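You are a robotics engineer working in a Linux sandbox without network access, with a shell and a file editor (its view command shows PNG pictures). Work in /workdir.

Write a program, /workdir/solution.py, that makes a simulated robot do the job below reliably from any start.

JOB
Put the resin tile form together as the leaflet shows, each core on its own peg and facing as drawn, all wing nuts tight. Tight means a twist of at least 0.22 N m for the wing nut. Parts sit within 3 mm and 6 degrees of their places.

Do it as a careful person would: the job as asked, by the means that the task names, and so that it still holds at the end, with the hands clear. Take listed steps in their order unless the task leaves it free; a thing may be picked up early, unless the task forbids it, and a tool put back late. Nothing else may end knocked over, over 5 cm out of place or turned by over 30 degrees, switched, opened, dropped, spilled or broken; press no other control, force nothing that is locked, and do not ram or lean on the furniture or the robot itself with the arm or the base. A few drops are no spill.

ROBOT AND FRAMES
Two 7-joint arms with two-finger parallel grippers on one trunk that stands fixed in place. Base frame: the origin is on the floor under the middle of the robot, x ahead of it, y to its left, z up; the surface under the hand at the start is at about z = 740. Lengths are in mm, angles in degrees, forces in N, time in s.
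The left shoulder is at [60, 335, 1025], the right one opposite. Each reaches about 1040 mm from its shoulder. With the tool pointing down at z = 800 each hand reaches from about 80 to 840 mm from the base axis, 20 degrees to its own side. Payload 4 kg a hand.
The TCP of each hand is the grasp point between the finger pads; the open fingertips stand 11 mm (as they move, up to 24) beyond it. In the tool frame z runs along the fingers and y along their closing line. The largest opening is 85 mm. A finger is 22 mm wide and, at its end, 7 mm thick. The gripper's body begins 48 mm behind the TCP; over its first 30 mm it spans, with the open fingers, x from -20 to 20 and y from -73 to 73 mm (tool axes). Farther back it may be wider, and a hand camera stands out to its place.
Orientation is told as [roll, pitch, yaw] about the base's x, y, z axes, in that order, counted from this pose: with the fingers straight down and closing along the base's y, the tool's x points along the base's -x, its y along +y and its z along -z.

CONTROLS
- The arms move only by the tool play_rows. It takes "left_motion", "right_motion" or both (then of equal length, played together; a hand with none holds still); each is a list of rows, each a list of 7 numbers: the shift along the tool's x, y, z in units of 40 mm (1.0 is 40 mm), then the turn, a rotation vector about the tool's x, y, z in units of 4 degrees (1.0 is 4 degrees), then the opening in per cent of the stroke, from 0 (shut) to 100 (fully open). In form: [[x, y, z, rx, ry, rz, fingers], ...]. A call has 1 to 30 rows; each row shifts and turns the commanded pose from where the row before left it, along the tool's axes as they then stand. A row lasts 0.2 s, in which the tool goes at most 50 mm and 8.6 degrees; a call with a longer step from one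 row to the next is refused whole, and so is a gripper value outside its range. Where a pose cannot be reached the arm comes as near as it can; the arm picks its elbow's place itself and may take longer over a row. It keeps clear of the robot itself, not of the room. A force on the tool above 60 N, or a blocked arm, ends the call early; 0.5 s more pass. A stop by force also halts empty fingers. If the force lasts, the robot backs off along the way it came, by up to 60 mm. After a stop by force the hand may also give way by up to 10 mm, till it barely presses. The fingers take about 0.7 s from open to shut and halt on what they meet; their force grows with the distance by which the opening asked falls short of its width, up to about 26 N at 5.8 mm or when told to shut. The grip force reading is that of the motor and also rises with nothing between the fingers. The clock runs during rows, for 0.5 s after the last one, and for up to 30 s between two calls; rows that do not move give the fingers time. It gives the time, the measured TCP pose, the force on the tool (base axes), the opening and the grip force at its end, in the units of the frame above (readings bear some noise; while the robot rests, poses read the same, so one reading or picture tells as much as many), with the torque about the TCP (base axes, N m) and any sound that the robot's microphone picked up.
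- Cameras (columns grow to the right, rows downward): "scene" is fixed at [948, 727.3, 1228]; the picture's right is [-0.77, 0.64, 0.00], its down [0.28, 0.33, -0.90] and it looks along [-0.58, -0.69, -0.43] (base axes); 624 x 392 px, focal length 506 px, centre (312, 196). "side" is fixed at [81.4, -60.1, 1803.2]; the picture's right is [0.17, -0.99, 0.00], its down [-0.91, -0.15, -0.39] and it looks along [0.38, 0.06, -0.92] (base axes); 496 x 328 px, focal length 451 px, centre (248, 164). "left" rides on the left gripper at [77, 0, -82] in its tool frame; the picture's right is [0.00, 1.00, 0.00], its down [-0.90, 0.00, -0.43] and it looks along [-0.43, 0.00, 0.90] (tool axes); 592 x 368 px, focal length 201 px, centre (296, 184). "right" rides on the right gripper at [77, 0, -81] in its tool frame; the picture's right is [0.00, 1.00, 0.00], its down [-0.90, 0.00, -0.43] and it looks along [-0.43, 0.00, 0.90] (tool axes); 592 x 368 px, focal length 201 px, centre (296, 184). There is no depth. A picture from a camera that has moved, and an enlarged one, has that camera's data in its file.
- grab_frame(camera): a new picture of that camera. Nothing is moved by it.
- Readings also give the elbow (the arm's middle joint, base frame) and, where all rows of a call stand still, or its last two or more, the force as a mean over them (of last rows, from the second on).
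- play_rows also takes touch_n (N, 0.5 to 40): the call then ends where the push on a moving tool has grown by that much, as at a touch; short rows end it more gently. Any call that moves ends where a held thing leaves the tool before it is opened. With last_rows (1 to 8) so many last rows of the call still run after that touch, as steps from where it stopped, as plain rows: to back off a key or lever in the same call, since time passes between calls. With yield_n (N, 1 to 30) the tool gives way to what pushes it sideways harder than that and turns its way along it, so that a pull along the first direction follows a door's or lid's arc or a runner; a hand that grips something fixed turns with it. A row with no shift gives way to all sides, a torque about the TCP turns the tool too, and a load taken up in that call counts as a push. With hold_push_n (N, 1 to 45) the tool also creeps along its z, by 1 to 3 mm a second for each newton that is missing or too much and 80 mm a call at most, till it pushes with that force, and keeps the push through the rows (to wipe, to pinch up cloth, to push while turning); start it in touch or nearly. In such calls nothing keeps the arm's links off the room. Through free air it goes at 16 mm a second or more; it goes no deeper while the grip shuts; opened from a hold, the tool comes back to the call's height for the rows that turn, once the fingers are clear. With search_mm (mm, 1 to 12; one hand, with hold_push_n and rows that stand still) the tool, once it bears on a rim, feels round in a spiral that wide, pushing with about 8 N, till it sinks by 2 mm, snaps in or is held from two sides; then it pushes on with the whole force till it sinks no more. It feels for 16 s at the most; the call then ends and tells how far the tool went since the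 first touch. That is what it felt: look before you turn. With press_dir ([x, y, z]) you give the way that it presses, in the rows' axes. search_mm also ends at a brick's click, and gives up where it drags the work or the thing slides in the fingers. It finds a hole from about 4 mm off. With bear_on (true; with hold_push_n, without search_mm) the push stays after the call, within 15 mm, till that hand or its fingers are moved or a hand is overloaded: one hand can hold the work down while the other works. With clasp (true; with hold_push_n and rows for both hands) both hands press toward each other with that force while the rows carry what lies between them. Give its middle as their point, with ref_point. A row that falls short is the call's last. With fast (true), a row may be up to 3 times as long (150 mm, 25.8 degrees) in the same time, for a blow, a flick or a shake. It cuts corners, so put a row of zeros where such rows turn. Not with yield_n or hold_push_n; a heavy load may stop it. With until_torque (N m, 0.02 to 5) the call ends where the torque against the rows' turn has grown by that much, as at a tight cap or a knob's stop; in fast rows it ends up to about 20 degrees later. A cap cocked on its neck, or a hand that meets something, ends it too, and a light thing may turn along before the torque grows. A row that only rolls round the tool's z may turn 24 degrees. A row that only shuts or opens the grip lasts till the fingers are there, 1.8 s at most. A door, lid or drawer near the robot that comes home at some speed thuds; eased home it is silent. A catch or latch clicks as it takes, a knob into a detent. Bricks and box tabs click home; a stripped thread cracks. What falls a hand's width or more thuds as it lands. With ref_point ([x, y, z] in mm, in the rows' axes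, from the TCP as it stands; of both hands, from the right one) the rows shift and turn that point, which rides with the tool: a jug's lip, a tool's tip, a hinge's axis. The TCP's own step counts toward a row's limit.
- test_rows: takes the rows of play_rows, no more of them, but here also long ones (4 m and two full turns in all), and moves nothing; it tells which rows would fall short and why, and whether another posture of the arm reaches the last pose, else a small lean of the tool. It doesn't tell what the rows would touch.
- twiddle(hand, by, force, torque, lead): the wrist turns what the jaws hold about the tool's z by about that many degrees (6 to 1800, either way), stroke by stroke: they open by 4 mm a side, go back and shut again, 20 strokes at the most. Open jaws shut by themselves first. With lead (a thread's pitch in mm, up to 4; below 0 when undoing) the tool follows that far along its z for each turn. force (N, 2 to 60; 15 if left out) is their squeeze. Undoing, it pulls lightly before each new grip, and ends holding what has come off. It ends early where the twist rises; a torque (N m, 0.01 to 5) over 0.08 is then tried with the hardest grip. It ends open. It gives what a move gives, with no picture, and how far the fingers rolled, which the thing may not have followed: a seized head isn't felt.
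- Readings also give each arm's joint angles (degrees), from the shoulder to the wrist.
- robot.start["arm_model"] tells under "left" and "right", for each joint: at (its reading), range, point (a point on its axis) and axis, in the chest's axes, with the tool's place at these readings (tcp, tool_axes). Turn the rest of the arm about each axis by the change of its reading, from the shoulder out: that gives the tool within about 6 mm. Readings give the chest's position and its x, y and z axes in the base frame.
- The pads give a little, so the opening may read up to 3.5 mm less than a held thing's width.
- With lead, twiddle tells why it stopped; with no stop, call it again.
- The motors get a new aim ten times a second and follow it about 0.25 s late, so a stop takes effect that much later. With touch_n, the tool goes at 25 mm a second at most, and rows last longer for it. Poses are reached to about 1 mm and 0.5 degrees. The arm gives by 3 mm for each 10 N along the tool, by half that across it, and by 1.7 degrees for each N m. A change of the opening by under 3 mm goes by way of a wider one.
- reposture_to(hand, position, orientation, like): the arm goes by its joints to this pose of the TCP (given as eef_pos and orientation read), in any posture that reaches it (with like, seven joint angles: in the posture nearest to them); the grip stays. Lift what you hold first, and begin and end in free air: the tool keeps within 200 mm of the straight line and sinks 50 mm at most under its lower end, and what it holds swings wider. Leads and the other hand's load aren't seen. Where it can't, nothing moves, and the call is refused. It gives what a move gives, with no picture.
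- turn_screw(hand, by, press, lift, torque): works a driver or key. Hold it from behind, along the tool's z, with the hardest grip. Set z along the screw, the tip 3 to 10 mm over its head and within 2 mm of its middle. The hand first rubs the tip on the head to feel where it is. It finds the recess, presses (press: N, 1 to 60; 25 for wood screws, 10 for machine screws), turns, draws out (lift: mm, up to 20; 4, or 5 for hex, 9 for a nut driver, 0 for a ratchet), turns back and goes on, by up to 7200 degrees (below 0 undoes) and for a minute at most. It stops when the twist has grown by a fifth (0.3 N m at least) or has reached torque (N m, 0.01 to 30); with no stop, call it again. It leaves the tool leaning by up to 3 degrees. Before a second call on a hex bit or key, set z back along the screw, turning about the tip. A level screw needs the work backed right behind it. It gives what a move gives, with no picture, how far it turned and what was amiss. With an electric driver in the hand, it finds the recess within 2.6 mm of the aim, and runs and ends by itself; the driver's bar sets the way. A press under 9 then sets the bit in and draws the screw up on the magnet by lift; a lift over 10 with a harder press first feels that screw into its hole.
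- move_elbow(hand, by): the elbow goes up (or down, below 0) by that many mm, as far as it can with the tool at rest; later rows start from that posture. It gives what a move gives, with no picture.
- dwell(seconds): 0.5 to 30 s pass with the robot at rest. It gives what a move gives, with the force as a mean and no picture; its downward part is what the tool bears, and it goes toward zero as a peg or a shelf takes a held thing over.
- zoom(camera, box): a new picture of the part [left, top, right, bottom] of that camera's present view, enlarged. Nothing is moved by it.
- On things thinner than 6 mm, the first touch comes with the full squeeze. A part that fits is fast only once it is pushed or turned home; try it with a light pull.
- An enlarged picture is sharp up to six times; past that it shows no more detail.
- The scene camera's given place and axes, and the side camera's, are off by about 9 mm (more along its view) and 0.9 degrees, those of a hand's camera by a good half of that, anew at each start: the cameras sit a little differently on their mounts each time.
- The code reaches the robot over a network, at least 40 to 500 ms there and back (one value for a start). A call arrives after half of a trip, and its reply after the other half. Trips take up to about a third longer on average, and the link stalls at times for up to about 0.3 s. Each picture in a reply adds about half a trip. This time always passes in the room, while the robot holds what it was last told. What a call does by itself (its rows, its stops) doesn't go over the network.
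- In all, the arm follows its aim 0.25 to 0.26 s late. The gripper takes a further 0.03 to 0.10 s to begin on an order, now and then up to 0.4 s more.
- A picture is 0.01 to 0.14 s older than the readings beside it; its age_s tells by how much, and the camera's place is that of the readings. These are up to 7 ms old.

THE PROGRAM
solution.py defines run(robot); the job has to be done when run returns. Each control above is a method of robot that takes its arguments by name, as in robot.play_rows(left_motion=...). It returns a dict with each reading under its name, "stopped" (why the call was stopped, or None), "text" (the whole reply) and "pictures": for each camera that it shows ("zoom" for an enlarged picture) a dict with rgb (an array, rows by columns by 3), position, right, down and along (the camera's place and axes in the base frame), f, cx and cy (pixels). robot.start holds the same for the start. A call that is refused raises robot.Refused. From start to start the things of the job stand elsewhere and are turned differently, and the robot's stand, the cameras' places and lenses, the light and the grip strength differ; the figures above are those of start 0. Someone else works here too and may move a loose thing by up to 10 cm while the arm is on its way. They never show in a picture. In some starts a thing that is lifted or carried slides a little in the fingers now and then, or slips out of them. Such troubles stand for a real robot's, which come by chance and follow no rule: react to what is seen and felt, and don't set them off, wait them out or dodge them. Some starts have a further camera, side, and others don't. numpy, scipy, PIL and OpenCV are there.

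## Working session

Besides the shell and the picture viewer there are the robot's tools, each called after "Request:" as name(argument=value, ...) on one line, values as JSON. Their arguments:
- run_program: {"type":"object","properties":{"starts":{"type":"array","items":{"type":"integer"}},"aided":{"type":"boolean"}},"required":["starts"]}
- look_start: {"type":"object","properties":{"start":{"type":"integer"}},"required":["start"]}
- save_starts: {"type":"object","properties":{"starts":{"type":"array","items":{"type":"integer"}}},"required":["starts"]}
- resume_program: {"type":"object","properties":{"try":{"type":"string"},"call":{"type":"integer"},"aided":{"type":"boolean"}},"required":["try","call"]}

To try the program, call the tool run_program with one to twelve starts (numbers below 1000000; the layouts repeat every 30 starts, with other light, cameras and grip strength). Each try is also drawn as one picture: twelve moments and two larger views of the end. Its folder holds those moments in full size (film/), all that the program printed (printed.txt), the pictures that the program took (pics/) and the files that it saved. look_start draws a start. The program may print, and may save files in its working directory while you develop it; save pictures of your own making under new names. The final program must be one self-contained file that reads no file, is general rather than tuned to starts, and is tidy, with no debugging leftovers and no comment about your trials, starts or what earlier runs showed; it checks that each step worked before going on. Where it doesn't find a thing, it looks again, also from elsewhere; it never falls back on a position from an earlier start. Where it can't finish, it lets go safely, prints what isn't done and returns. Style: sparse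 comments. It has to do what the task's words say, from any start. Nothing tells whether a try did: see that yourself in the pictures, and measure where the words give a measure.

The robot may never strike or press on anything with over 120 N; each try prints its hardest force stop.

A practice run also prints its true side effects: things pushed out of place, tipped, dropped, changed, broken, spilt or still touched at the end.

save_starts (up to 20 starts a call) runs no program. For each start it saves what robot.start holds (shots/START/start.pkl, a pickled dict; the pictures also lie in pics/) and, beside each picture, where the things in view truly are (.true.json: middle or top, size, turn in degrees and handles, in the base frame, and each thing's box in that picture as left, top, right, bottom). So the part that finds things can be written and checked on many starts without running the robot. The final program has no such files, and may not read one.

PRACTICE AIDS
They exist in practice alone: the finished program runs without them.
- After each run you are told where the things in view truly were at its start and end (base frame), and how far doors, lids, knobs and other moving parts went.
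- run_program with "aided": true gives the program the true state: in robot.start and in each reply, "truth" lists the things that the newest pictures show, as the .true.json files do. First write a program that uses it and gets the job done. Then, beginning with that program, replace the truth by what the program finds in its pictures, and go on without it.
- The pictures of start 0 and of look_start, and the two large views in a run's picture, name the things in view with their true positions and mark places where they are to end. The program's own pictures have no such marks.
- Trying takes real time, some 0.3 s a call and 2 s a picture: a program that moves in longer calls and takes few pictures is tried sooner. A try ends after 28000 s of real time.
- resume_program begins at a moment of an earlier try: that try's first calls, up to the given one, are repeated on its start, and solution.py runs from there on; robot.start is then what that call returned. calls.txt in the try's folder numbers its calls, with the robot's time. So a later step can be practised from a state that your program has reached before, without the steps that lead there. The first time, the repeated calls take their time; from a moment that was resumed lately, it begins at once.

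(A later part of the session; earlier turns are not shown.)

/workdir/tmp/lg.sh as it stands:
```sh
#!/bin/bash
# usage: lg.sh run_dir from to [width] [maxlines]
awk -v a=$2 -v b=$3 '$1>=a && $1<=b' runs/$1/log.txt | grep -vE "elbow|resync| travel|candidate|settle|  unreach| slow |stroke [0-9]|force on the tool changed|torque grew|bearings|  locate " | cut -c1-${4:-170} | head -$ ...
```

Request:
run_program(starts=[101,102,103,104,105,106,107,111,112,117,118,119], aided=true)

```text
start 101: the program ran to its end; ended at 2277 s after 1271 calls; force stops 0; side effects: none; picture: runs/022_start101/film.png
truly, at the start (base frame, mm): floor liner middle [592.0, 265.0, 766.0], turned 0.0 degrees; grooved wall middle [499.0, -16.0, 772.0], turned -87.0 degrees; clamp bar middle [639.0, 396.0, 755.0], turned 179.0 degrees; grooved wall middle [777.0, 95.0, 748.0], turned -92.0 degrees; clamp bar middle [506.0, 416.0, 745.0], turned 135.0 degrees; divider middle [687.0, -255.0, 768.0], turned -90.0 degrees; divider middle [687.0, -297.0, 768.0], turned -90.0 degrees; divider middle [687.0, -339.0, 768.0], turned -90.0 degrees; divider middle [687.0, -381.0, 768.0], turned -90.0 degrees; divider middle [687.0, -423.0, 768.0], turned -90.0 degrees; red triangle core middle [491.0, -194.0, 775.0], turned 45.0 degrees; green round core middle [561.0, -342.0, 775.0], turned 81.0 degrees; yellow diamond core middle [726.0, -500.0, 751.0], turned 178.0 degrees; blue cross core middle [790.0, -153.0, 755.0], turned 110.0 degrees; wing nut middle [647.0, -515.0, 749.0], turned -128.0 degrees; wing nut middle [764.0, -303.0, 749.0], turned 53.0 degrees
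truly, at the end (base frame, mm): floor liner middle [611.0, -49.0, 774.0], turned -91.0 degrees; grooved wall middle [648.0, -49.0, 787.0], turned 89.0 degrees; clamp bar middle [613.0, 68.0, 809.0], turned 89.0 degrees; grooved wall middle [575.0, -48.0, 787.0], turned 90.0 degrees; clamp bar middle [612.0, -165.0, 809.0], turned -91.0 degrees; divider middle [612.0, 52.0, 791.0], turned -91.0 degrees; divider middle [613.0, 2.0, 791.0], turned -91.0 degrees; divider middle [611.0, -48.0, 791.0], turned -91.0 degrees; divider middle [611.0, -99.0, 791.0], turned -91.0 degrees; divider middle [609.0, -148.0, 791.0], turned -91.0 degrees; red triangle core middle [613.0, 24.0, 798.0], turned -91.0 degrees; green round core middle [612.0, -24.0, 798.0], turned -89.0 degrees; yellow diamond core middle [611.0, -74.0, 798.0], turned 0.0 degrees; blue cross core middle [611.0, -124.0, 798.0], turned -1.0 degrees; wing nut middle [576.0, 68.0, 823.0], turned 176.0 degrees; wing nut middle [647.0, -166.0, 823.0], turned -7.0 degrees
The form is put together and the wing nuts are tight.

start 102: the program ran to its end; ended at 2588 s after 1276 calls; force stops 0; side effects: none; picture: runs/022_start102/film.png
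truly, at the start (base frame, mm): floor liner middle [542.0, 315.0, 766.0], turned 0.0 degrees; grooved wall middle [736.0, 186.0, 756.0], turned 99.0 degrees; clamp bar middle [445.0, 462.0, 745.0], turned -108.0 degrees; grooved wall middle [540.0, 247.0, 772.0], turned 0.0 degrees; clamp bar middle [679.0, 405.0, 760.0], turned -59.0 degrees; divider middle [637.0, -205.0, 768.0], turned -90.0 degrees; divider middle [637.0, -247.0, 768.0], turned -90.0 degrees; divider middle [637.0, -289.0, 768.0], turned -90.0 degrees; divider middle [637.0, -331.0, 768.0], turned -90.0 degrees; divider middle [637.0, -373.0, 768.0], turned -90.0 degrees; red triangle core middle [403.0, -275.0, 775.0], turned 49.0 degrees; green round core middle [721.0, -321.0, 760.0], turned 112.0 degrees; yellow diamond core middle [435.0, -490.0, 760.0], turned 110.0 degrees; blue cross core middle [502.0, -483.0, 760.0], turned -103.0 degrees; wing nut middle [441.0, -50.0, 764.0], turned -21.0 degrees; wing nut middle [694.0, -139.0, 764.0], turned -4.0 degrees
truly, at the end (base frame, mm): floor liner middle [562.0, 1.0, 774.0], turned -90.0 degrees; grooved wall middle [600.0, 2.0, 787.0], turned 90.0 degrees; clamp bar middle [445.0, 462.0, 745.0], turned -108.0 degrees; grooved wall middle [526.0, 2.0, 787.0], turned -90.0 degrees; clamp bar middle [679.0, 405.0, 760.0], turned -59.0 degrees; divider middle [563.0, 101.0, 791.0], turned -90.0 degrees; divider middle [562.0, 51.0, 791.0], turned 90.0 degrees; divider middle [442.0, 41.0, 768.0], turned 0.0 degrees; divider middle [637.0, -331.0, 768.0], turned -90.0 degrees; divider middle [637.0, -373.0, 768.0], turned -90.0 degrees; red triangle core middle [403.0, -274.0, 775.0], turned 49.0 degrees; green round core middle [721.0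, -321.0, 760.0], turned 112.0 degrees; yellow diamond core middle [435.0, -490.0, 760.0], turned 110.0 degrees; blue cross core middle [502.0, -483.0, 760.0], turned -103.0 degrees; wing nut middle [441.0, -50.0, 764.0], turned -21.0 degrees; wing nut middle [694.0, -139.0, 764.0], turned -4.0 degrees
Stopped: a divider could not be put in its place
Not done: 1 x red core, 1 x green core, 1 x yellow core, 1 x blue core, 2 x clamp bar, 4 x divider, 4 x wing nut.

start 103: the program ran to its end; ended at 2224 s after 1033 calls; force stops 0; side effects: none; picture: runs/022_start103/film.png
truly, at the start (base frame, mm): floor liner middle [492.0, 265.0, 766.0], turned 0.0 degrees; grooved wall middle [492.0, 145.0, 772.0], turned 0.0 degrees; clamp bar middle [439.0, 374.0, 759.0], turned -23.0 degrees; grooved wall middle [492.0, 197.0, 772.0], turned 0.0 degrees; clamp bar middle [612.0, 354.0, 760.0], turned 51.0 degrees; divider middle [587.0, -255.0, 768.0], turned -90.0 degrees; divider middle [587.0, -297.0, 768.0], turned -90.0 degrees; divider middle [587.0, -339.0, 768.0], turned -90.0 degrees; divider middle [587.0, -381.0, 768.0], turned -90.0 degrees; divider middle [587.0, -423.0, 768.0], turned -90.0 degrees; red triangle core middle [537.0, -505.0, 760.0], turned 174.0 degrees; green round core middle [379.0, 7.0, 775.0], turned -77.0 degrees; yellow diamond core middle [407.0, -156.0, 775.0], turned -52.0 degrees; blue cross core middle [424.0, 10.0, 775.0], turned -5.0 degrees; wing nut middle [317.0, -153.0, 751.0], turned -9.0 degrees; wing nut middle [475.0, -337.0, 764.0], turned 109.0 degrees
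truly, at the end (base frame, mm): floor liner middle [512.0, -50.0, 774.0], turned -90.0 degrees; grooved wall middle [549.0, -49.0, 787.0], turned 90.0 degrees; clamp bar middle [513.0, -166.0, 809.0], turned 89.0 degrees; grooved wall middle [476.0, -49.0, 787.0], turned -90.0 degrees; clamp bar middle [513.0, 67.0, 809.0], turned -91.0 degrees; divider middle [512.0, 52.0, 791.0], turned 90.0 degrees; divider middle [514.0, 2.0, 791.0], turned 90.0 degrees; divider middle [514.0, -49.0, 791.0], turned -90.0 degrees; divider middle [512.0, -98.0, 791.0], turned 90.0 degrees; divider middle [513.0, -148.0, 791.0], turned -90.0 degrees; red triangle core middle [513.0, 23.0, 798.0], turned -90.0 degrees; green round core middle [512.0, -24.0, 798.0], turned 1.0 degrees; yellow diamond core middle [513.0, -74.0, 798.0], turned -91.0 degrees; blue cross core middle [512.0, -125.0, 798.0], turned 0.0 degrees; wing nut middle [476.0, -166.0, 823.0], turned 83.0 degrees; wing nut middle [548.0, -167.0, 823.0], turned 55.0 degrees
The form is put together and the wing nuts are tight.

start 104: the program ran to its end; ended at 2242 s after 1236 calls; force stops 0; side effects: none; picture: runs/022_start104/film.png
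truly, at the start (base frame, mm): floor liner middle [592.0, 365.0, 766.0], turned 0.0 degrees; grooved wall middle [592.0, 245.0, 772.0], turned 0.0 degrees; clamp bar middle [452.0, 421.0, 760.0], turned 87.0 degrees; grooved wall middle [633.0, 518.0, 757.0], turned 8.0 degrees; clamp bar middle [783.0, 400.0, 745.0], turned -3.0 degrees; divider middle [687.0, -155.0, 768.0], turned -90.0 degrees; divider middle [687.0, -197.0, 768.0], turned -90.0 degrees; divider middle [687.0, -239.0, 768.0], turned -90.0 degrees; divider middle [687.0, -281.0, 768.0], turned -90.0 degrees; divider middle [687.0, -323.0, 768.0], turned -90.0 degrees; red triangle core middle [574.0, -362.0, 775.0], turned 162.0 degrees; green round core middle [524.0, -54.0, 775.0], turned 173.0 degrees; yellow diamond core middle [622.0, -412.0, 751.0], turned 149.0 degrees; blue cross core middle [457.0, -412.0, 760.0], turned -142.0 degrees; wing nut middle [718.0, 7.0, 764.0], turned 98.0 degrees; wing nut middle [438.0, -72.0, 764.0], turned -165.0 degrees
truly, at the end (base frame, mm): floor liner middle [612.0, 51.0, 774.0], turned -90.0 degrees; grooved wall middle [649.0, 51.0, 787.0], turned 90.0 degrees; clamp bar middle [611.0, -67.0, 809.0], turned -90.0 degrees; grooved wall middle [575.0, 49.0, 787.0], turned -90.0 degrees; clamp bar middle [612.0, 167.0, 809.0], turned -91.0 degrees; divider middle [614.0, 150.0, 791.0], turned -90.0 degrees; divider middle [614.0, 100.0, 791.0], turned -90.0 degrees; divider middle [612.0, 50.0, 791.0], turned -89.0 degrees; divider middle [613.0, -1.0, 791.0], turned -89.0 degrees; divider middle [613.0, -50.0, 791.0], turned -89.0 degrees; red triangle core middle [613.0, 122.0, 798.0], turned -90.0 degrees; green round core middle [613.0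, 75.0, 798.0], turned 1.0 degrees; yellow diamond core middle [613.0, 24.0, 798.0], turned -90.0 degrees; blue cross core middle [612.0, -26.0, 798.0], turned 90.0 degrees; wing nut middle [649.0, 167.0, 823.0], turned 21.0 degrees; wing nut middle [576.0, -67.0, 823.0], turned -9.0 degrees
The form is put together and the wing nuts are tight.

start 105: the program ran to its end; ended at 2323 s after 1250 calls; force stops 0; side effects: none; picture: runs/022_start105/film.png
truly, at the start (base frame, mm): floor liner middle [592.0, 215.0, 766.0], turned 0.0 degrees; grooved wall middle [562.0, 141.0, 772.0], turned 0.0 degrees; clamp bar middle [479.0, 305.0, 760.0], turned 155.0 degrees; grooved wall middle [681.0, 369.0, 757.0], turned 18.0 degrees; clamp bar middle [773.0, 233.0, 752.0], turned 14.0 degrees; divider middle [687.0, -305.0, 768.0], turned -90.0 degrees; divider middle [687.0, -347.0, 768.0], turned -90.0 degrees; divider middle [687.0, -389.0, 768.0], turned -90.0 degrees; divider middle [687.0, -431.0, 768.0], turned -90.0 degrees; divider middle [687.0, -473.0, 768.0], turned -90.0 degrees; red triangle core middle [555.0, -558.0, 752.0], turned -46.0 degrees; green round core middle [767.0, -161.0, 760.0], turned 143.0 degrees; yellow diamond core middle [456.0, -398.0, 775.0], turned 21.0 degrees; blue cross core middle [465.0, -585.0, 760.0], turned -59.0 degrees; wing nut middle [658.0, -280.0, 764.0], turned 179.0 degrees; wing nut middle [775.0, -484.0, 749.0], turned 79.0 degrees
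truly, at the end (base frame, mm): floor liner middle [612.0, -99.0, 774.0], turned 90.0 degrees; grooved wall middle [648.0, -98.0, 787.0], turned 90.0 degrees; clamp bar middle [612.0, -215.0, 809.0], turned 90.0 degrees; grooved wall middle [575.0, -99.0, 787.0], turned -90.0 degrees; clamp bar middle [612.0, 18.0, 809.0], turned 90.0 degrees; divider middle [613.0, 1.0, 791.0], turned 91.0 degrees; divider middle [611.0, -49.0, 791.0], turned -88.0 degrees; divider middle [611.0, -99.0, 791.0], turned -89.0 degrees; divider middle [611.0, -148.0, 791.0], turned -89.0 degrees; divider middle [611.0, -199.0, 791.0], turned -89.0 degrees; red triangle core middle [612.0, -27.0, 798.0], turned -89.0 degrees; green round core middle [612.0, -74.0, 798.0], turned -97.0 degrees; yellow diamond core middle [611.0, -124.0, 798.0], turned -90.0 degrees; blue cross core middle [611.0, -175.0, 798.0], turned 90.0 degrees; wing nut middle [648.0, -216.0, 823.0], turned 137.0 degrees; wing nut middle [576.0, -216.0, 823.0], turned -8.0 degrees
The form is put together and the wing nuts are tight.

start 106: the program ran to its end; ended at 1890 s after 1006 calls; force stops 0; side effects: none; picture: runs/022_start106/film.png
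truly, at the start (base frame, mm): floor liner middle [542.0, 265.0, 766.0], turned 0.0 degrees; grooved wall middle [497.0, 139.0, 772.0], turned 172.0 degrees; clamp bar middle [476.0, 388.0, 754.0], turned 70.0 degrees; grooved wall middle [542.0, 197.0, 772.0], turned 0.0 degrees; clamp bar middle [728.0, 380.0, 745.0], turned 25.0 degrees; divider middle [637.0, -255.0, 768.0], turned -90.0 degrees; divider middle [637.0, -297.0, 768.0], turned -90.0 degrees; divider middle [637.0, -339.0, 768.0], turned -90.0 degrees; divider middle [637.0, -381.0, 768.0], turned -90.0 degrees; divider middle [637.0, -423.0, 768.0], turned -90.0 degrees; red triangle core middle [541.0, -417.0, 775.0], turned -90.0 degrees; green round core middle [436.0, -294.0, 775.0], turned 110.0 degrees; yellow diamond core middle [437.0, -537.0, 760.0], turned -5.0 degrees; blue cross core middle [654.0, -178.0, 775.0], turned 9.0 degrees; wing nut middle [470.0, -412.0, 764.0], turned -135.0 degrees; wing nut middle [666.0, -496.0, 749.0], turned -148.0 degrees
truly, at the end (base frame, mm): floor liner middle [561.0, -48.0, 774.0], turned -90.0 degrees; grooved wall middle [598.0, -48.0, 787.0], turned 89.0 degrees; clamp bar middle [563.0, 69.0, 809.0], turned -90.0 degrees; grooved wall middle [525.0, -48.0, 787.0], turned -90.0 degrees; clamp bar middle [560.0, -165.0, 809.0], turned 90.0 degrees; divider middle [561.0, 53.0, 791.0], turned -90.0 degrees; divider middle [562.0, 3.0, 791.0], turned -90.0 degrees; divider middle [560.0, -48.0, 791.0], turned -89.0 degrees; divider middle [560.0, -98.0, 791.0], turned -89.0 degrees; divider middle [559.0, -148.0, 791.0], turned -90.0 degrees; red triangle core middle [562.0, 24.0, 798.0], turned -91.0 degrees; green round core middle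 [562.0, -24.0, 798.0], turned -178.0 degrees; yellow diamond core middle [561.0, -74.0, 798.0], turned 90.0 degrees; blue cross core middle [560.0, -123.0, 798.0], turned 90.0 degrees; wing nut middle [598.0, 68.0, 823.0], turned -125.0 degrees; wing nut middle [525.0, -166.0, 823.0], turned 171.0 degrees
The form is put together and the wing nuts are tight.

start 107: the program ran to its end; ended at 2137 s after 1161 calls; force stops 0; side effects: none; picture: runs/022_start107/film.png
truly, at the start (base frame, mm): floor liner middle [492.0, 315.0, 766.0], turned 0.0 degrees; grooved wall middle [492.0, 195.0, 772.0], turned 0.0 degrees; clamp bar middle [324.0, 253.0, 756.0], turned -16.0 degrees; grooved wall middle [492.0, 247.0, 772.0], turned 0.0 degrees; clamp bar middle [411.0, 477.0, 745.0], turned -64.0 degrees; divider middle [587.0, -205.0, 768.0], turned -90.0 degrees; divider middle [587.0, -247.0, 768.0], turned -90.0 degrees; divider middle [587.0, -289.0, 768.0], turned -90.0 degrees; divider middle [587.0, -331.0, 768.0], turned -90.0 degrees; divider middle [587.0, -373.0, 768.0], turned -90.0 degrees; red triangle core middle [357.0, -343.0, 775.0], turned -80.0 degrees; green round core middle [393.0, 96.0, 775.0], turned -1.0 degrees; yellow diamond core middle [336.0, -250.0, 775.0], turned -15.0 degrees; blue cross core middle [688.0, -150.0, 755.0], turned 100.0 degrees; wing nut middle [333.0, -83.0, 764.0], turned 9.0 degrees; wing nut middle [316.0, 49.0, 749.0], turned 58.0 degrees
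truly, at the end (base frame, mm): floor liner middle [512.0, -1.0, 774.0], turned -90.0 degrees; grooved wall middle [549.0, -2.0, 787.0], turned 90.0 degrees; clamp bar middle [513.0, 116.0, 809.0], turned 90.0 degrees; grooved wall middle [476.0, -1.0, 787.0], turned -90.0 degrees; clamp bar middle [511.0, -118.0, 809.0], turned 90.0 degrees; divider middle [513.0, 99.0, 791.0], turned -90.0 degrees; divider middle [512.0, 49.0, 791.0], turned 90.0 degrees; divider middle [511.0, -1.0, 791.0], turned -90.0 degrees; divider middle [511.0, -51.0, 791.0], turned 90.0 degrees; divider middle [511.0, -101.0, 791.0], turned 90.0 degrees; red triangle core middle [512.0, 72.0, 798.0], turned -91.0 degrees; green round core middle [513.0, 25.0, 798.0], turned 91.0 degrees; yellow diamond core middle [512.0, -25.0, 798.0], turned 179.0 degrees; blue cross core middle [511.0, -76.0, 798.0], turned 90.0 degrees; wing nut middle [477.0, 117.0, 823.0], turned -129.0 degrees; wing nut middle [549.0, 116.0, 823.0], turned 20.0 degrees
The form is put together and the wing nuts are tight.

start 111: the program ran to its end; ended at 2090 s after 1098 calls; force stops 0; side effects: none; picture: runs/022_start111/film.png
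truly, at the start (base frame, mm): floor liner middle [492.0, 365.0, 766.0], turned 0.0 degrees; grooved wall middle [492.0, 245.0, 772.0], turned 0.0 degrees; clamp bar middle [599.0, 306.0, 760.0], turned 91.0 degrees; grooved wall middle [371.0, 20.0, 772.0], turned -111.0 degrees; clamp bar middle [471.0, 531.0, 745.0], turned 60.0 degrees; divider middle [587.0, -155.0, 768.0], turned -90.0 degrees; divider middle [587.0, -197.0, 768.0], turned -90.0 degrees; divider middle [587.0, -239.0, 768.0], turned -90.0 degrees; divider middle [587.0, -281.0, 768.0], turned -90.0 degrees; divider middle [587.0, -323.0, 768.0], turned -90.0 degrees; red triangle core middle [399.0, -250.0, 775.0], turned -27.0 degrees; green round core middle [631.0, 52.0, 775.0], turned 21.0 degrees; yellow diamond core middle [333.0, -204.0, 775.0], turned -153.0 degrees; blue cross core middle [624.0, -421.0, 754.0], turned -97.0 degrees; wing nut middle [357.0, -155.0, 764.0], turned 154.0 degrees; wing nut middle [444.0, -171.0, 764.0], turned 57.0 degrees
truly, at the end (base frame, mm): floor liner middle [511.0, 51.0, 774.0], turned -90.0 degrees; grooved wall middle [474.0, 50.0, 787.0], turned -90.0 degrees; clamp bar middle [510.0, 168.0, 809.0], turned 90.0 degrees; grooved wall middle [547.0, 51.0, 787.0], turned 90.0 degrees; clamp bar middle [510.0, -68.0, 809.0], turned 90.0 degrees; divider middle [509.0, 150.0, 791.0], turned -89.0 degrees; divider middle [511.0, 100.0, 791.0], turned -90.0 degrees; divider middle [510.0, 50.0, 791.0], turned -90.0 degrees; divider middle [510.0, 0.0, 791.0], turned -90.0 degrees; divider middle [509.0, -49.0, 791.0], turned -89.0 degrees; red triangle core middle [510.0, 122.0, 798.0], turned -90.0 degrees; green round core middle [510.0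, 75.0, 798.0], turned -179.0 degrees; yellow diamond core middle [511.0, 24.0, 798.0], turned 90.0 degrees; blue cross core middle [510.0, -25.0, 798.0], turned -180.0 degrees; wing nut middle [475.0, 167.0, 823.0], turned 143.0 degrees; wing nut middle [547.0, 167.0, 823.0], turned -77.0 degrees
The form is put together and the wing nuts are tight.

start 112: the program ran to its end; ended at 2206 s after 1207 calls; force stops 0; side effects: none; picture: runs/022_start112/film.png
truly, at the start (base frame, mm): floor liner middle [542.0, 265.0, 766.0], turned 0.0 degrees; grooved wall middle [542.0, 145.0, 772.0], turned 0.0 degrees; clamp bar middle [508.0, 410.0, 753.0], turned -43.0 degrees; grooved wall middle [542.0, 197.0, 772.0], turned 0.0 degrees; clamp bar middle [651.0, 389.0, 753.0], turned -109.0 degrees; divider middle [637.0, -255.0, 768.0], turned -90.0 degrees; divider middle [637.0, -297.0, 768.0], turned -90.0 degrees; divider middle [637.0, -339.0, 768.0], turned -90.0 degrees; divider middle [637.0, -381.0, 768.0], turned -90.0 degrees; divider middle [637.0, -423.0, 768.0], turned -90.0 degrees; red triangle core middle [384.0, -427.0, 775.0], turned 98.0 degrees; green round core middle [439.0, -81.0, 775.0], turned 45.0 degrees; yellow diamond core middle [443.0, -497.0, 760.0], turned 20.0 degrees; blue cross core middle [491.0, -307.0, 775.0], turned 110.0 degrees; wing nut middle [354.0, -58.0, 746.0], turned -95.0 degrees; wing nut middle [487.0, -229.0, 764.0], turned -84.0 degrees
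truly, at the end (base frame, mm): floor liner middle [561.0, -50.0, 774.0], turned -90.0 degrees; grooved wall middle [598.0, -50.0, 787.0], turned 90.0 degrees; clamp bar middle [561.0, -168.0, 809.0], turned 89.0 degrees; grooved wall middle [525.0, -50.0, 787.0], turned -90.0 degrees; clamp bar middle [562.0, 66.0, 809.0], turned -90.0 degrees; divider middle [562.0, 50.0, 791.0], turned 90.0 degrees; divider middle [562.0, 0.0, 791.0], turned 90.0 degrees; divider middle [562.0, -50.0, 791.0], turned -90.0 degrees; divider middle [562.0, -100.0, 791.0], turned -90.0 degrees; divider middle [560.0, -149.0, 791.0], turned -90.0 degrees; red triangle core middle [562.0, 21.0, 798.0], turned -90.0 degrees; green round core middle [562.0, -26.0, 798.0], turned 1.0 degrees; yellow diamond core middle [561.0, -76.0, 798.0], turned 90.0 degrees; blue cross core middle [561.0, -126.0, 798.0], turned 0.0 degrees; wing nut middle [598.0, 66.0, 823.0], turned 81.0 degrees; wing nut middle [526.0, 67.0, 823.0], turned 51.0 degrees
The form is put together and the wing nuts are tight.

start 117: the program ran to its end; ended at 2615 s after 1419 calls; force stops 0; side effects: none; picture: runs/022_start117/film.png
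truly, at the start (base frame, mm): floor liner middle [492.0, 265.0, 766.0], turned 0.0 degrees; grooved wall middle [492.0, 145.0, 772.0], turned 0.0 degrees; clamp bar middle [499.0, 397.0, 745.0], turned 90.0 degrees; grooved wall middle [351.0, -31.0, 772.0], turned -102.0 degrees; clamp bar middle [660.0, 218.0, 757.0], turned -22.0 degrees; divider middle [587.0, -255.0, 768.0], turned -90.0 degrees; divider middle [587.0, -297.0, 768.0], turned -90.0 degrees; divider middle [587.0, -339.0, 768.0], turned -90.0 degrees; divider middle [587.0, -381.0, 768.0], turned -90.0 degrees; divider middle [587.0, -423.0, 768.0], turned -90.0 degrees; red triangle core middle [698.0, -164.0, 748.0], turned 79.0 degrees; green round core middle [601.0, -28.0, 775.0], turned -79.0 degrees; yellow diamond core middle [479.0, -515.0, 760.0], turned -56.0 degrees; blue cross core middle [565.0, -461.0, 775.0], turned 96.0 degrees; wing nut middle [625.0, -201.0, 764.0], turned -91.0 degrees; wing nut middle [439.0, -392.0, 764.0], turned 119.0 degrees
truly, at the end (base frame, mm): floor liner middle [512.0, -48.0, 774.0], turned -90.0 degrees; grooved wall middle [475.0, -48.0, 787.0], turned -90.0 degrees; clamp bar middle [513.0, -165.0, 809.0], turned -90.0 degrees; grooved wall middle [548.0, -48.0, 787.0], turned 90.0 degrees; clamp bar middle [511.0, 68.0, 809.0], turned 90.0 degrees; divider middle [510.0, 52.0, 791.0], turned -90.0 degrees; divider middle [510.0, 2.0, 791.0], turned -90.0 degrees; divider middle [511.0, -48.0, 791.0], turned -90.0 degrees; divider middle [510.0, -97.0, 791.0], turned -90.0 degrees; divider middle [513.0, -147.0, 791.0], turned -90.0 degrees; red triangle core middle [511.0, 24.0, 798.0], turned -90.0 degrees; green round core middle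 [511.0, -23.0, 798.0], turned 177.0 degrees; yellow diamond core middle [512.0, -73.0, 798.0], turned 91.0 degrees; blue cross core middle [511.0, -124.0, 798.0], turned -90.0 degrees; wing nut middle [548.0, 69.0, 823.0], turned -133.0 degrees; wing nut middle [548.0, -165.0, 823.0], turned 80.0 degrees
The form is put together and the wing nuts are tight.

start 118: the program ran to its end; ended at 2972 s after 1670 calls; force stops 0; side effects: none; picture: runs/022_start118/film.png
truly, at the start (base frame, mm): floor liner middle [542.0, 265.0, 766.0], turned 0.0 degrees; grooved wall middle [542.0, 145.0, 772.0], turned 0.0 degrees; clamp bar middle [428.0, 425.0, 745.0], turned -143.0 degrees; grooved wall middle [542.0, 197.0, 772.0], turned 0.0 degrees; clamp bar middle [621.0, 381.0, 751.0], turned 89.0 degrees; divider middle [637.0, -255.0, 768.0], turned -90.0 degrees; divider middle [637.0, -297.0, 768.0], turned -90.0 degrees; divider middle [637.0, -339.0, 768.0], turned -90.0 degrees; divider middle [637.0, -381.0, 768.0], turned -90.0 degrees; divider middle [637.0, -423.0, 768.0], turned -90.0 degrees; red triangle core middle [731.0, -328.0, 748.0], turned 96.0 degrees; green round core middle [361.0, -340.0, 760.0], turned -100.0 degrees; yellow diamond core middle [468.0, -171.0, 775.0], turned -114.0 degrees; blue cross core middle [423.0, -515.0, 755.0], turned -169.0 degrees; wing nut middle [392.0, -168.0, 764.0], turned -77.0 degrees; wing nut middle [654.0, -457.0, 764.0], turned -168.0 degrees
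truly, at the end (base frame, mm): floor liner middle [563.0, -48.0, 774.0], turned -90.0 degrees; grooved wall middle [447.0, 12.0, 772.0], turned -89.0 degrees; clamp bar middle [428.0, 425.0, 745.0], turned -143.0 degrees; grooved wall middle [542.0, 197.0, 772.0], turned 0.0 degrees; clamp bar middle [621.0, 381.0, 751.0], turned 89.0 degrees; divider middle [637.0, -255.0, 768.0], turned -90.0 degrees; divider middle [637.0, -297.0, 768.0], turned -90.0 degrees; divider middle [637.0, -339.0, 768.0], turned -90.0 degrees; divider middle [637.0, -381.0, 768.0], turned -90.0 degrees; divider middle [637.0, -423.0, 768.0], turned -90.0 degrees; red triangle core middle [731.0, -328.0, 748.0], turned 96.0 degrees; green round core middle [361.0, -340.0, 760.0], turned -100.0 degrees; yellow diamond core middle [468.0, -171.0, 775.0], turned -114.0 degrees; blue cross core middle [423.0, -515.0, 755.0], turned -169.0 degrees; wing nut middle [392.0, -168.0, 764.0], turned -77.0 degrees; wing nut middle [654.0, -457.0, 764.0], turned -168.0 degrees
Stopped: a wall could not be put in its place
Not done: 2 x wall, 1 x red core, 1 x green core, 1 x yellow core, 1 x blue core, 2 x clamp bar, 5 x divider, 4 x wing nut.

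start 119: the program ran to its end; ended at 2643 s after 1455 calls; force stops 0; side effects: none; picture: runs/022_start119/film.png
truly, at the start (base frame, mm): floor liner middle [592.0, 415.0, 766.0], turned 0.0 degrees; grooved wall middle [593.0, 336.0, 772.0], turned 14.0 degrees; clamp bar middle [522.0, 488.0, 760.0], turned -90.0 degrees; grooved wall middle [532.0, 565.0, 757.0], turned 166.0 degrees; clamp bar middle [764.0, 417.0, 755.0], turned -160.0 degrees; divider middle [687.0, -105.0, 768.0], turned -90.0 degrees; divider middle [687.0, -147.0, 768.0], turned -90.0 degrees; divider middle [687.0, -189.0, 768.0], turned -90.0 degrees; divider middle [687.0, -231.0, 768.0], turned -90.0 degrees; divider middle [687.0, -273.0, 768.0], turned -90.0 degrees; red triangle core middle [436.0, -67.0, 775.0], turned 152.0 degrees; green round core middle [712.0, -368.0, 760.0], turned -163.0 degrees; yellow diamond core middle [575.0, -123.0, 775.0], turned 7.0 degrees; blue cross core middle [551.0, -370.0, 760.0], turned -55.0 degrees; wing nut middle [604.0, -224.0, 764.0], turned -44.0 degrees; wing nut middle [734.0, 73.0, 764.0], turned -54.0 degrees
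truly, at the end (base frame, mm): floor liner middle [613.0, 100.0, 774.0], turned 90.0 degrees; grooved wall middle [649.0, 100.0, 787.0], turned 90.0 degrees; clamp bar middle [613.0, -18.0, 809.0], turned -90.0 degrees; grooved wall middle [575.0, 100.0, 787.0], turned -90.0 degrees; clamp bar middle [611.0, 217.0, 809.0], turned -90.0 degrees; divider middle [612.0, 200.0, 791.0], turned -90.0 degrees; divider middle [612.0, 150.0, 791.0], turned 90.0 degrees; divider middle [612.0, 100.0, 791.0], turned -90.0 degrees; divider middle [612.0, 50.0, 791.0], turned -90.0 degrees; divider middle [612.0, 1.0, 791.0], turned -90.0 degrees; red triangle core middle [612.0, 171.0, 798.0], turned -90.0 degrees; green round core middle [612.0, 125.0, 798.0], turned -3.0 degrees; yellow diamond core middle [612.0, 74.0, 798.0], turned 0.0 degrees; blue cross core middle [613.0, 24.0, 798.0], turned 90.0 degrees; wing nut middle [648.0, -17.0, 823.0], turned -162.0 degrees; wing nut middle [648.0, 217.0, 823.0], turned -97.0 degrees
The form is put together and the wing nuts are tight.
```

```bash
cd /workdir; tmp/lg.sh 022_start118 150 900 190 75
```

```text
169 board [561.5 -49.0 770.0]^[-0.0 -0.0]0.1 [837.3 -16.0 873.5]^[8.6 -56.9]-81.1
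169 found liner [541.5 266.0 765.5]^[0.5 -0.1]-0.2 0.59 876.25
169 found wall [541.7 198.4 771.5]^[-0.4 0.1]0.1 0.65 1190.73
169 found wall [541.7 146.6 771.5]^[-0.0 0.4]0.1 0.61 1036.76
169 found red core [730.7 -329.8 750.3]^[10.8 -90.7]126.3 0.80 313.38
169 found green core [361.2 -338.5 760.8]^[-0.5 0.2]91.8 0.61 74.24
169 found yellow core [467.8 -169.2 776.5]^[0.3 -0.6]-22.8 0.70 290.32
169 found blue core [422.5 -513.5 755.3]^[-86.3 -16.5]144.1 0.75 420.78
169 found clamp bar [427.6 426.3 743.3]^[1.2 -1.7]126.8 0.85 621.99
169 found clamp bar [620.4 382.2 749.9]^[-43.1 0.8]-0.9 0.58 411.37
169 found divider [636.6 -254.6 768.8]^[-3.5 0.2]-0.2 0.78 253.43
169 found divider [636.8 -380.4 768.7]v[-3 0]180 0.78 247.19
169 found divider [636.9 -338.2 768.7]^[-2.2 -0.3]0.2 0.77 218.56
169 found divider [636.8 -422.5 768.5]^[-3.6 0.0]-0.2 0.74 179.08
169 found divider [636.2 -296.1 771.4]^[-4.9 6.4]179.1 0.65 178.20
169 found wing nut [477.8 -396.0 764.6]^[-0.2 -0.9]-76.8 0.55 188.48
169 found wing nut [666.2 -193.4 764.3]^[-0.4 -2.5]-90.8 0.53 177.95
169 found wing nut [392.2 -166.5 765.5]^[-5.9 -3.5]-76.4 0.50 103.91
169 found wing nut [654.6 -456.7 763.4]^[-7.5 6.0]11.4 0.39 61.60
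169 ===== liner [0.00 0.00 4.00] 0
216 located liner [541.3 266.3 766.0]^[0.0 -0.0]-0.2 0.82 moved (0.61 0.52) true[0.7 -1.3 0.0]y0t0 #4
216 plan left 1.81 3 grasp [0.0 -0.0 19.1]v[0 0]180 54 tool [541.3 266.3 785.1]v[0 -0]180
225 last look 0.96 (0.21 0.01) true[0.5 -1.3 0.0]y0t0 #5
234 gripped 54.00 54 [0.3 -0.7 -1.7]^[0.1 0.2]-0.0 F[-0.9 -0.5 2.8]T[-0.10 -0.09 0.01]
247 in hand 54.00 0.94 [1.1 1.2 0.1][0.2 0.0 0.1] | slid 0.94 [1.0 1.2 0.2][0.1 0.0 0.1] true[2.7 0.7 -0.1]y-90t0  #6
247 goal 3 0.00 [563.3 -48.0 794.9]v[-0 0]90
257 lowered True at [0.6 -0.5 16.3]^[-0.1 0.1]-0.1 F[0.0 0.2 -1.2]T[0.01 0.00 0.00]
275 searched [0.1 -0.5 -0.6]^[0.2 1.1]0.2 F[-6.3 -1.6 7.6]T[-0.27 0.03 -0.05] None
280 confirm 0.92 [-1.7 0.5 -0.0]^[0.0 -0.0]0.3 true[0.5 -0.9 0.0]y-90t0 #7
290 form [-0.3 0.9 -0.0]^[0.0 0.0]0.4 0.76 #8
290 ===== wall [36.00 0.00 17.00] 0
300 located wall [541.6 146.3 771.9]^[0.0 -0.0]-0.2 0.88 moved (0.49 0.54) true[0.4 -1.3 0.1]y0t0 #9
300 plan left 1.17 0 grasp [-0.0 0.0 20.4]v[0 -0]0 16 tool [541.6 146.3 792.3]v[0 -0]-0
318 last look 0.89 (0.08 0.01) true[0.4 -1.3 0.1]y0t0 #10
326 gripped 16.10 16 [-0.0 0.5 -1.3]^[-0.3 -0.1]-0.1 F[0.1 0.3 0.9]T[0.01 -0.05 -0.01]
337 in hand 16.10 0.40 [0.9 1.1 -1.5][0.0 0.8 0.1] | slid 0.78 [-6.7 3.4 0.2][-7.8 0.3 0.2] true[1.5 0.4 -0.5]y90t1 TAKEN[-6.7 3.4 0.2][-7.8 0.3 0.2] #11
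337 goal 0 0.14 [598.1 -54.4 809.1]v[0 -8]90
347 lowered True at [-0.5 -0.3 57.0]^[0.0 0.3]0.0 F[-0.3 0.4 -0.3]T[-0.15 -0.02 0.00]
352 in hand 16.10 0.74 [-0.1 -0.1 -0.0][0.1 -0.0 0.0] | slid 0.74 [-0.1 -0.1 -0.0][0.1 -0.0 0.0] true[8.0 -3.1 -1.1]y91t8  #12
352 goal 0 0.13 [598.0 -53.3 809.0]v[0 -8]90
361 lowered True at [-0.9 -0.1 56.8]^[-0.1 0.2]0.1 F[-1.6 0.8 0.6]T[-0.18 0.06 -0.09]
366 in hand 16.10 0.76 [0.0 0.0 0.1][-0.0 0.0 -0.0] | slid 0.76 [-0.0 0.0 0.1][-0.0 0.0 -0.0] true[8.8 -2.2 -0.9]y91t8  #13
366 goal 0 0.14 [598.0 -55.7 809.1]v[0 -8]90
375 lowered True at [-0.6 -0.3 56.8]^[-0.1 0.2]-0.5 F[0.4 -0.2 0.0]T[-0.17 0.04 0.01]
379 in hand 16.10 0.76 [-0.0 -0.0 -0.1][0.0 -0.0 0.0] | slid 0.76 [-0.0 -0.0 -0.1][0.1 -0.0 0.0] true[8.6 -2.7 -1.1]y90t8  #14
379 goal 0 0.13 [596.8 -54.5 809.0]v[0 -8]90
389 lowered True at [0.5 -0.0 56.7]^[-0.0 0.2]0.0 F[-0.1 0.4 0.5]T[-0.11 0.03 -0.01]
393 in hand 16.10 0.74 [0.1 -0.0 0.0][0.0 -0.0 0.0] | slid 0.74 [0.1 -0.0 0.1][0.0 -0.0 0.0] true[8.5 -2.1 -0.3]y91t8  #15
393 goal 0 0.13 [599.2 -54.4 809.1]v[0 -8]90
402 lowered True at [0.5 0.5 57.1]^[-0.3 0.0]0.0 F[-0.1 -0.2 -1.1]T[-0.02 0.01 -0.02]
410 in hand 16.10 0.80 [0.0 -0.0 -0.0][-0.0 0.0 -0.0] | slid 0.85 [7.3 -0.0 -0.1][0.0 -0.1 -0.0] true[8.4 -2.1 -0.4]y91t8  #16
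410 put down [-120.0 60.0 2.1]^[0.0 -0.0]90.0 [441.7 4.1 794.1]v[0 -8]90 2.02
422 lowered False at [0.3 0.2 -0.2]^[0.1 0.2]0.3 F[0.7 0.3 -0.5]T[-0.17 0.01 -0.02]
434 form [-0.0 0.1 -0.0]^[0.0 0.0]0.0 0.78 #17
434 ===== wall [36.00 0.00 17.00] 1
445 located wall [446.2 4.8 771.9]^[0.0 -0.0]90.3 0.84 moved (8.03 0.01) true[0.8 -0.8 0.1]y91t0 #18
445 plan left 0.98 0 grasp [-0.0 0.0 20.4]v[0 -0]0 16 tool [446.2 4.8 792.2]v[0 -0]90
454 last look 0.90 (0.09 0.01) true[0.8 -0.8 0.1]y91t0 #19
463 gripped 16.00 16 [-0.5 -0.4 -0.8]^[-0.2 0.3]0.0 F[1.0 0.4 -0.2]T[0.02 0.04 0.01]
470 in hand 16.00 0.49 [0.7 1.2 -0.2][0.0 0.3 0.0] | slid 0.83 [0.7 3.3 0.3][-7.6 0.3 0.0] true[1.7 0.3 -0.8]y90t0 TAKEN[0.7 3.3 0.3][-7.6 0.3 0.0] #20
470 goal 0 0.13 [598.1 -46.5 808.7]v[0 -8]90
480 lowered True at [-0.7 -0.6 57.0]^[0.1 0.2]-0.0 F[-0.8 0.1 1.1]T[-0.22 0.03 -0.09]
484 in hand 16.00 0.84 [0.0 -0.1 0.1][-0.1 -0.0 0.1] | slid 0.84 [-0.0 -0.1 0.1][-0.1 -0.0 0.1] true[1.0 -2.3 -0.4]y90t8  #21
484 goal 0 0.13 [598.0 -45.3 808.7]v[0 -8]90
493 lowered True at [-1.1 -0.1 57.5]^[0.2 -0.0]-0.0 F[0.1 0.0 -0.9]T[-0.02 -0.04 0.02]
498 in hand 16.00 0.84 [-0.0 0.0 -0.0][-0.0 -0.1 0.0] | slid 0.84 [-0.0 0.0 -0.0][-0.0 -0.1 0.0] true[0.7 -2.2 -0.2]y90t8  #22
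498 goal 0 0.13 [598.0 -47.7 808.7]v[-0 -8]90
507 lowered True at [-0.2 -0.1 57.0]^[0.1 0.1]-0.1 F[-0.5 0.1 -0.4]T[-0.01 0.02 -0.02]
511 in hand 16.00 0.86 [0.0 -0.0 -0.0][0.0 0.0 0.0] | slid 0.86 [0.0 -0.0 -0.0][0.0 0.0 0.0] true[1.8 -2.4 -0.9]y90t8  #23
511 goal 0 0.13 [596.8 -46.5 808.6]v[-0 -8]90
520 lowered True at [-0.0 0.2 56.8]^[0.2 0.1]-0.1 F[-0.5 0.6 0.8]T[-0.16 0.02 -0.04]
525 in hand 16.00 0.81 [0.0 -0.0 0.0][-0.0 0.0 0.0] | slid 0.80 [-0.0 -0.0 0.0][-0.0 0.0 0.0] true[1.2 -2.4 -0.1]y90t8  #24
525 goal 0 0.13 [599.2 -46.5 808.7]v[0 -8]90
534 lowered True at [-0.4 0.2 57.0]^[-0.3 0.3]-0.1 F[-0.1 -0.7 -0.5]T[0.08 0.04 0.00]
542 in hand 16.00 0.89 [0.1 0.0 0.1][0.0 -0.1 -0.0] | slid 0.89 [0.1 0.0 0.1][0.0 -0.1 -0.0] true[1.2 -2.1 -0.9]y90t8  #25
```

```bash
cd /workdir; grep -n '=====' runs/022_start102/log.txt | head -12; tmp/lg.sh 022_start102 380 900 190 80
```

```text
198:156 ===== liner [0.00 0.00 4.00] 0
217:219 ===== liner [0.00 0.00 4.00] 1
253:280 ===== wall [36.00 0.00 17.00] 0
295:389 ===== wall [36.00 0.00 17.00] 1
321:438 ===== wall [-36.00 0.00 17.00] 0
352:491 ===== divider [0.39 100.77 21.00] 0
375:529 ===== divider [0.39 100.77 21.00] 1
424:605 ===== divider [0.34 50.77 21.00] 0
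452:662 ===== divider [0.34 50.77 21.00] 1
477:705 ===== divider [0.34 50.77 21.00] 2
515:765 ===== divider [0.34 50.77 21.00] 3
542:794 ===== divider [0.34 50.77 21.00] 4
386 lowered False at [0.1 -0.8 -1.0]^[-0.0 0.1]0.1 F[0.3 -2.0 1.5]T[0.32 -0.01 0.03]
389 ===== wall [36.00 0.00 17.00] 1
397 located wall [667.6 20.7 771.9]v[0 0]90 0.96 moved (0.44 0.22) true[-0.6 -0.7 0.1]y90t0 #19
397 plan left 1.21 1 grasp [0.0 0.0 -20.4]^[0.0 0.0]0.0 16 tool [667.6 20.7 792.3]v[0 0]90
412 last look 0.91 (0.14 0.00) true[-0.5 -0.8 0.1]y90t0 #20
419 gripped 16.20 16 [-0.3 -0.1 -0.3]^[-0.4 -0.2]0.0 F[-0.4 0.4 0.7]T[0.02 0.00 0.01]
424 in hand 16.20 0.81 [0.7 0.6 0.5][0.0 0.0 0.0] | slid 0.81 [0.7 0.6 0.5][0.0 0.0 0.0] true[2.0 0.5 -0.1]y90t0  #21
424 goal 1 0.00 [598.3 1.4 808.2]v[0 0]90
436 lowered True at [-0.4 0.3 0.6]^[0.0 0.0]-0.1 F[0.1 0.2 0.7]T[-0.38 -0.01 0.02]
438 confirm 0.86 [-1.4 0.1 -0.0]^[-0.0 -0.0]0.0 true[0.4 -0.9 0.0]y90t0 #22
438 ===== wall [-36.00 0.00 17.00] 0
446 located wall [539.4 247.2 772.6]^[-0.3 0.1]-0.7 0.91 moved (1.53 0.55) true[0.6 -0.2 -0.6]y0t0 #23
446 plan left 0.98 0 grasp [-0.0 0.0 20.4]v[0 -0]180 16 tool [539.5 247.3 792.9]v[-0 0]179
454 last look 0.74 (0.06 0.00) true[0.5 -0.1 -0.6]y0t0 #24
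461 gripped 16.30 16 [0.1 -0.3 0.1]^[-0.1 0.2]-0.1 F[-1.1 0.0 0.6]T[-0.02 -0.19 -0.06]
470 in hand 16.30 0.86 [1.0 0.7 1.0][0.0 0.1 0.2] | slid 0.86 [1.0 0.7 1.0][0.1 0.1 0.2] true[1.6 0.9 1.2]y-90t0  #25
470 goal 0 0.00 [526.4 1.8 808.2]v[-0 0]90
481 lowered True at [0.0 0.1 -0.5]^[-0.1 -0.0]0.0 F[-0.1 0.0 0.5]T[-0.15 -0.02 -0.02]
484 confirm 0.94 [-0.8 0.7 -0.0]^[-0.0 -0.0]-0.0 true[0.6 -0.8 0.0]y-90t0 #26
491 form [-0.0 0.0 -0.0]^[-0.0 0.0]0.0 0.65 #27
491  part wall [35.9 0.7 17.0]v[-0 -0]90 0.75
491  part wall [-35.3 0.8 17.0]^[-0.0 0.0]-90.0 0.68
491 ===== divider [0.39 100.77 21.00] 0
505 located divider [636.9 -204.3 768.1]^[-0.0 0.0]-0.2 0.95 moved (1.37 8.89) true[0.1 -0.7 -0.1]y-90t0 #28
505 plan right 1.09 0 grasp [-0.0 0.0 25.4]v[0 -0]180 6 tool [636.9 -204.3 793.5]v[-0 0]180
516 last look 0.73 (0.11 0.07) true[0.2 -0.8 -0.1]y-90t0 #29
522 gripped 5.90 6 [0.3 -0.3 -0.1]^[-0.1 0.2]-0.4 F[0.6 -0.5 0.5]T[-0.02 -0.04 0.00]
529   stop call 308 stopped in row 22 (right hand): the held thing left the tool; the commanded pose is now the measured one
529 PRINT divider: stopped in row 22 (right hand): the held thing left the tool; the commanded pose is now the measured one; trying again
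529 ===== divider [0.39 100.77 21.00] 1
538 NOT located divider 14 0.07 #30
547 located divider [443.0 -77.8 768.1]^[0.0 0.0]1.1 0.88 moved (98.09 1.43) true[1.0 -1.2 -0.1]y-89t0 #31
558 located divider [444.2 -78.0 768.1]^[-0.0 0.0]0.8 0.84 moved (1.13 0.31) true[-0.2 -1.0 -0.1]y-89t0 #32
569 located divider [444.3 -78.0 768.1]^[0.0 0.0]0.9 0.79 moved (0.11 0.06) true[-0.3 -1.0 -0.1]y-89t0 #33
569 plan left 1.05 0 grasp [0.0 -0.0 21.4]v[0 0]180 6 tool [444.3 -78.0 789.5]v[0 0]-179
580 last look 0.95 (0.76 0.02) true[0.5 -1.0 -0.1]y-89t0 #34
586 gripped 6.30 6 [-0.2 -0.8 0.7]^[0.3 0.2]-0.2 F[-0.3 0.7 0.1]T[0.00 -0.02 -0.01]
593 in hand 6.30 0.82 [0.7 0.4 -0.3][-0.0 -0.7 0.3] | slid 0.86 [2.3 0.3 3.1][-0.0 -21.8 0.3] true[1.2 1.6 0.4]y-90t0  #35
593 goal 0 0.00 [561.6 101.9 811.4]v[0 -1]180
602 lowered True at [0.1 -0.2 0.6]^[-0.2 -0.0]-0.3 F[0.4 0.6 0.3]T[0.01 -0.01 0.02]
605 confirm 0.95 [0.0 0.7 0.0]^[0.0 0.0]-0.2 true[0.3 -0.3 0.0]y-90t0 #36
605 ===== divider [0.34 50.77 21.00] 0
616 located divider [636.9 -246.7 768.7]^[-1.6 0.2]-0.2 0.91 moved (1.43 1.90) true[0.1 -0.3 -0.7]y-90t0 #37
616 plan right 1.09 0 grasp [-0.0 0.0 25.4]v[0 -0]180 6 tool [637.0 -246.0 794.1]v[-2 0]180
622 last look 0.71 (0.23 0.03) true[-0.1 -0.3 -0.7]y-90t0 #38
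628 gripped 6.20 6 [0.1 0.4 -0.7]^[-0.3 0.1]0.2 F[0.1 0.4 -0.5]T[0.01 -0.02 0.01]
637 in hand 6.20 0.73 [-0.2 -0.2 0.2][0.1 -0.0 -0.0] | slid 0.73 [-0.5 -0.2 0.7][0.1 -0.4 -0.0] true[0.0 0.2 0.9]y-90t0  #39
637 goal 3 0.00 [562.0 51.7 817.2]v[0 0]-0
648 lowered True at [0.3 -0.1 25.0]^[0.1 -0.0]0.0 F[-0.3 0.4 -0.3]T[0.03 -0.02 0.02]
659   stop call 375 stopped in row 3 (right hand): it sank and bears again, or is held from two sides; the commanded pose is now the measured one
659 searched [-0.3 3.4 0.7]^[-1.0 0.3]-0.1 F[-0.2 0.2 0.8]T[-0.02 0.01 0.04] stopped in row 3 (right hand): it sank and bears again, or is held from two sides; the commanded pose is now the 
662 confirm 0.98 [-0.3 2.4 -0.0]^[-0.0 -0.0]-0.1 true[-0.6 -0.1 0.0]y90t0 #40
662 ===== divider [0.34 50.77 21.00] 1
668 located divider [574.4 29.3 785.1]^[65.7 -0.1]179.4 0.55 moved (23.82 65.66) true[-12.4 19.7 5.9]y90t0 #41
676 located divider [574.2 31.3 779.5]v[-66 1]-0 0.67 moved (5.95 47.86) true[-12.2 17.7 11.5]y90t0 #42
676 drag [574.2 31.3 811.7]v[0 0]90 [-0.00 -12.00 0.00] 2.50
704 dragged [577.6 20.5 802.6]v[-0 -0]90 F[4.6 2.3 2.5]T[0.09 -0.02 -0.02]
705 ===== divider [0.34 50.77 21.00] 2
711 NOT located divider 14 0.43 #43
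720 located divider [559.8 49.2 790.2]v[-2 1]-0 0.90 moved (34.81 64.74) true[2.2 -0.2 0.8]y90t0 #44
729 located divider [572.9 68.3 783.9]v[68 -1]-0 0.60 moved (23.98 69.35) true[-10.9 -19.3 7.1]y90t0 #45
736 located divider [573.3 67.8 780.0]v[62 -1]-0 0.75 moved (3.95 5.40) true[-11.3 -18.8 11.0]y90t0 #46
736 drag [577.7 63.4 815.4]v[11 11]180 [-19.10 108.33 0.00] 2.62
763   stop call 427 stopped in row 30 (left hand): the arm was blocked (hand on something outside); the commanded pose is now the measured one
763 dragged [570.7 87.4 807.0]v[2 8]-179 F[0.4 -1.5 -0.3]T[0.00 -0.03 -0.01]
765 ===== divider [0.34 50.77 21.00] 3
774 NOT located divider 14 0.18 #47
784 located divider [591.0 327.8 774.1]v[-0 -14]-90 0.60 moved (156.16 99.07) true[-31.0 -224.8 16.9]y-90t0 #48
794 NOT located divider 14 0.20 #49
794 PRINT divider: a divider is not where it was; trying again
794 ===== divider [0.34 50.77 21.00] 4
807 located divider [636.7 -287.9 768.1]^[-0.0 0.0]-0.3 0.83 moved (2.02 3.98) true[0.3 -1.1 -0.1]y-90t0 #50
807 plan right 1.09 0 grasp [-0.0 0.0 25.4]v[0 -0]180 6 tool [636.7 -287.9 793.5]v[-0 0]180
814 last look 0.87 (0.17 0.03) true[0.2 -1.2 -0.1]y-90t0 #51
820 gripped 5.80 6 [0.5 -0.3 -0.1]^[-0.2 0.1]0.2 F[-0.6 0.1 -0.5]T[-0.03 0.05 -0.01]
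829 in hand 5.80 0.74 [-0.2 -0.1 -0.3][-0.1 -0.1 0.0] | slid 0.74 [-0.1 -0.1 -0.6][-0.0 0.0 0.0] true[-0.3 0.7 0.2]y-91t0  #52
829 goal 0 0.00 [563.0 51.4 816.2]v[0 -0]180
836 lowered True at [-0.6 -0.1 26.3]^[0.1 0.3]-0.1 F[-0.2 -0.2 0.4]T[-0.01 0.01 0.00]
853 searched [-4.8 -0.8 26.0]^[0.5 -0.6]-0.3 F[2.7 -1.2 8.1]T[0.03 -0.02 0.04] None
856 in hand 5.80 0.69 [0.1 0.1 -0.4][-0.1 -0.2 0.1] | slid 0.70 [0.5 0.1 -1.1][-0.1 0.1 0.1] true[-0.1 1.2 0.6]y-90t0  #53
```

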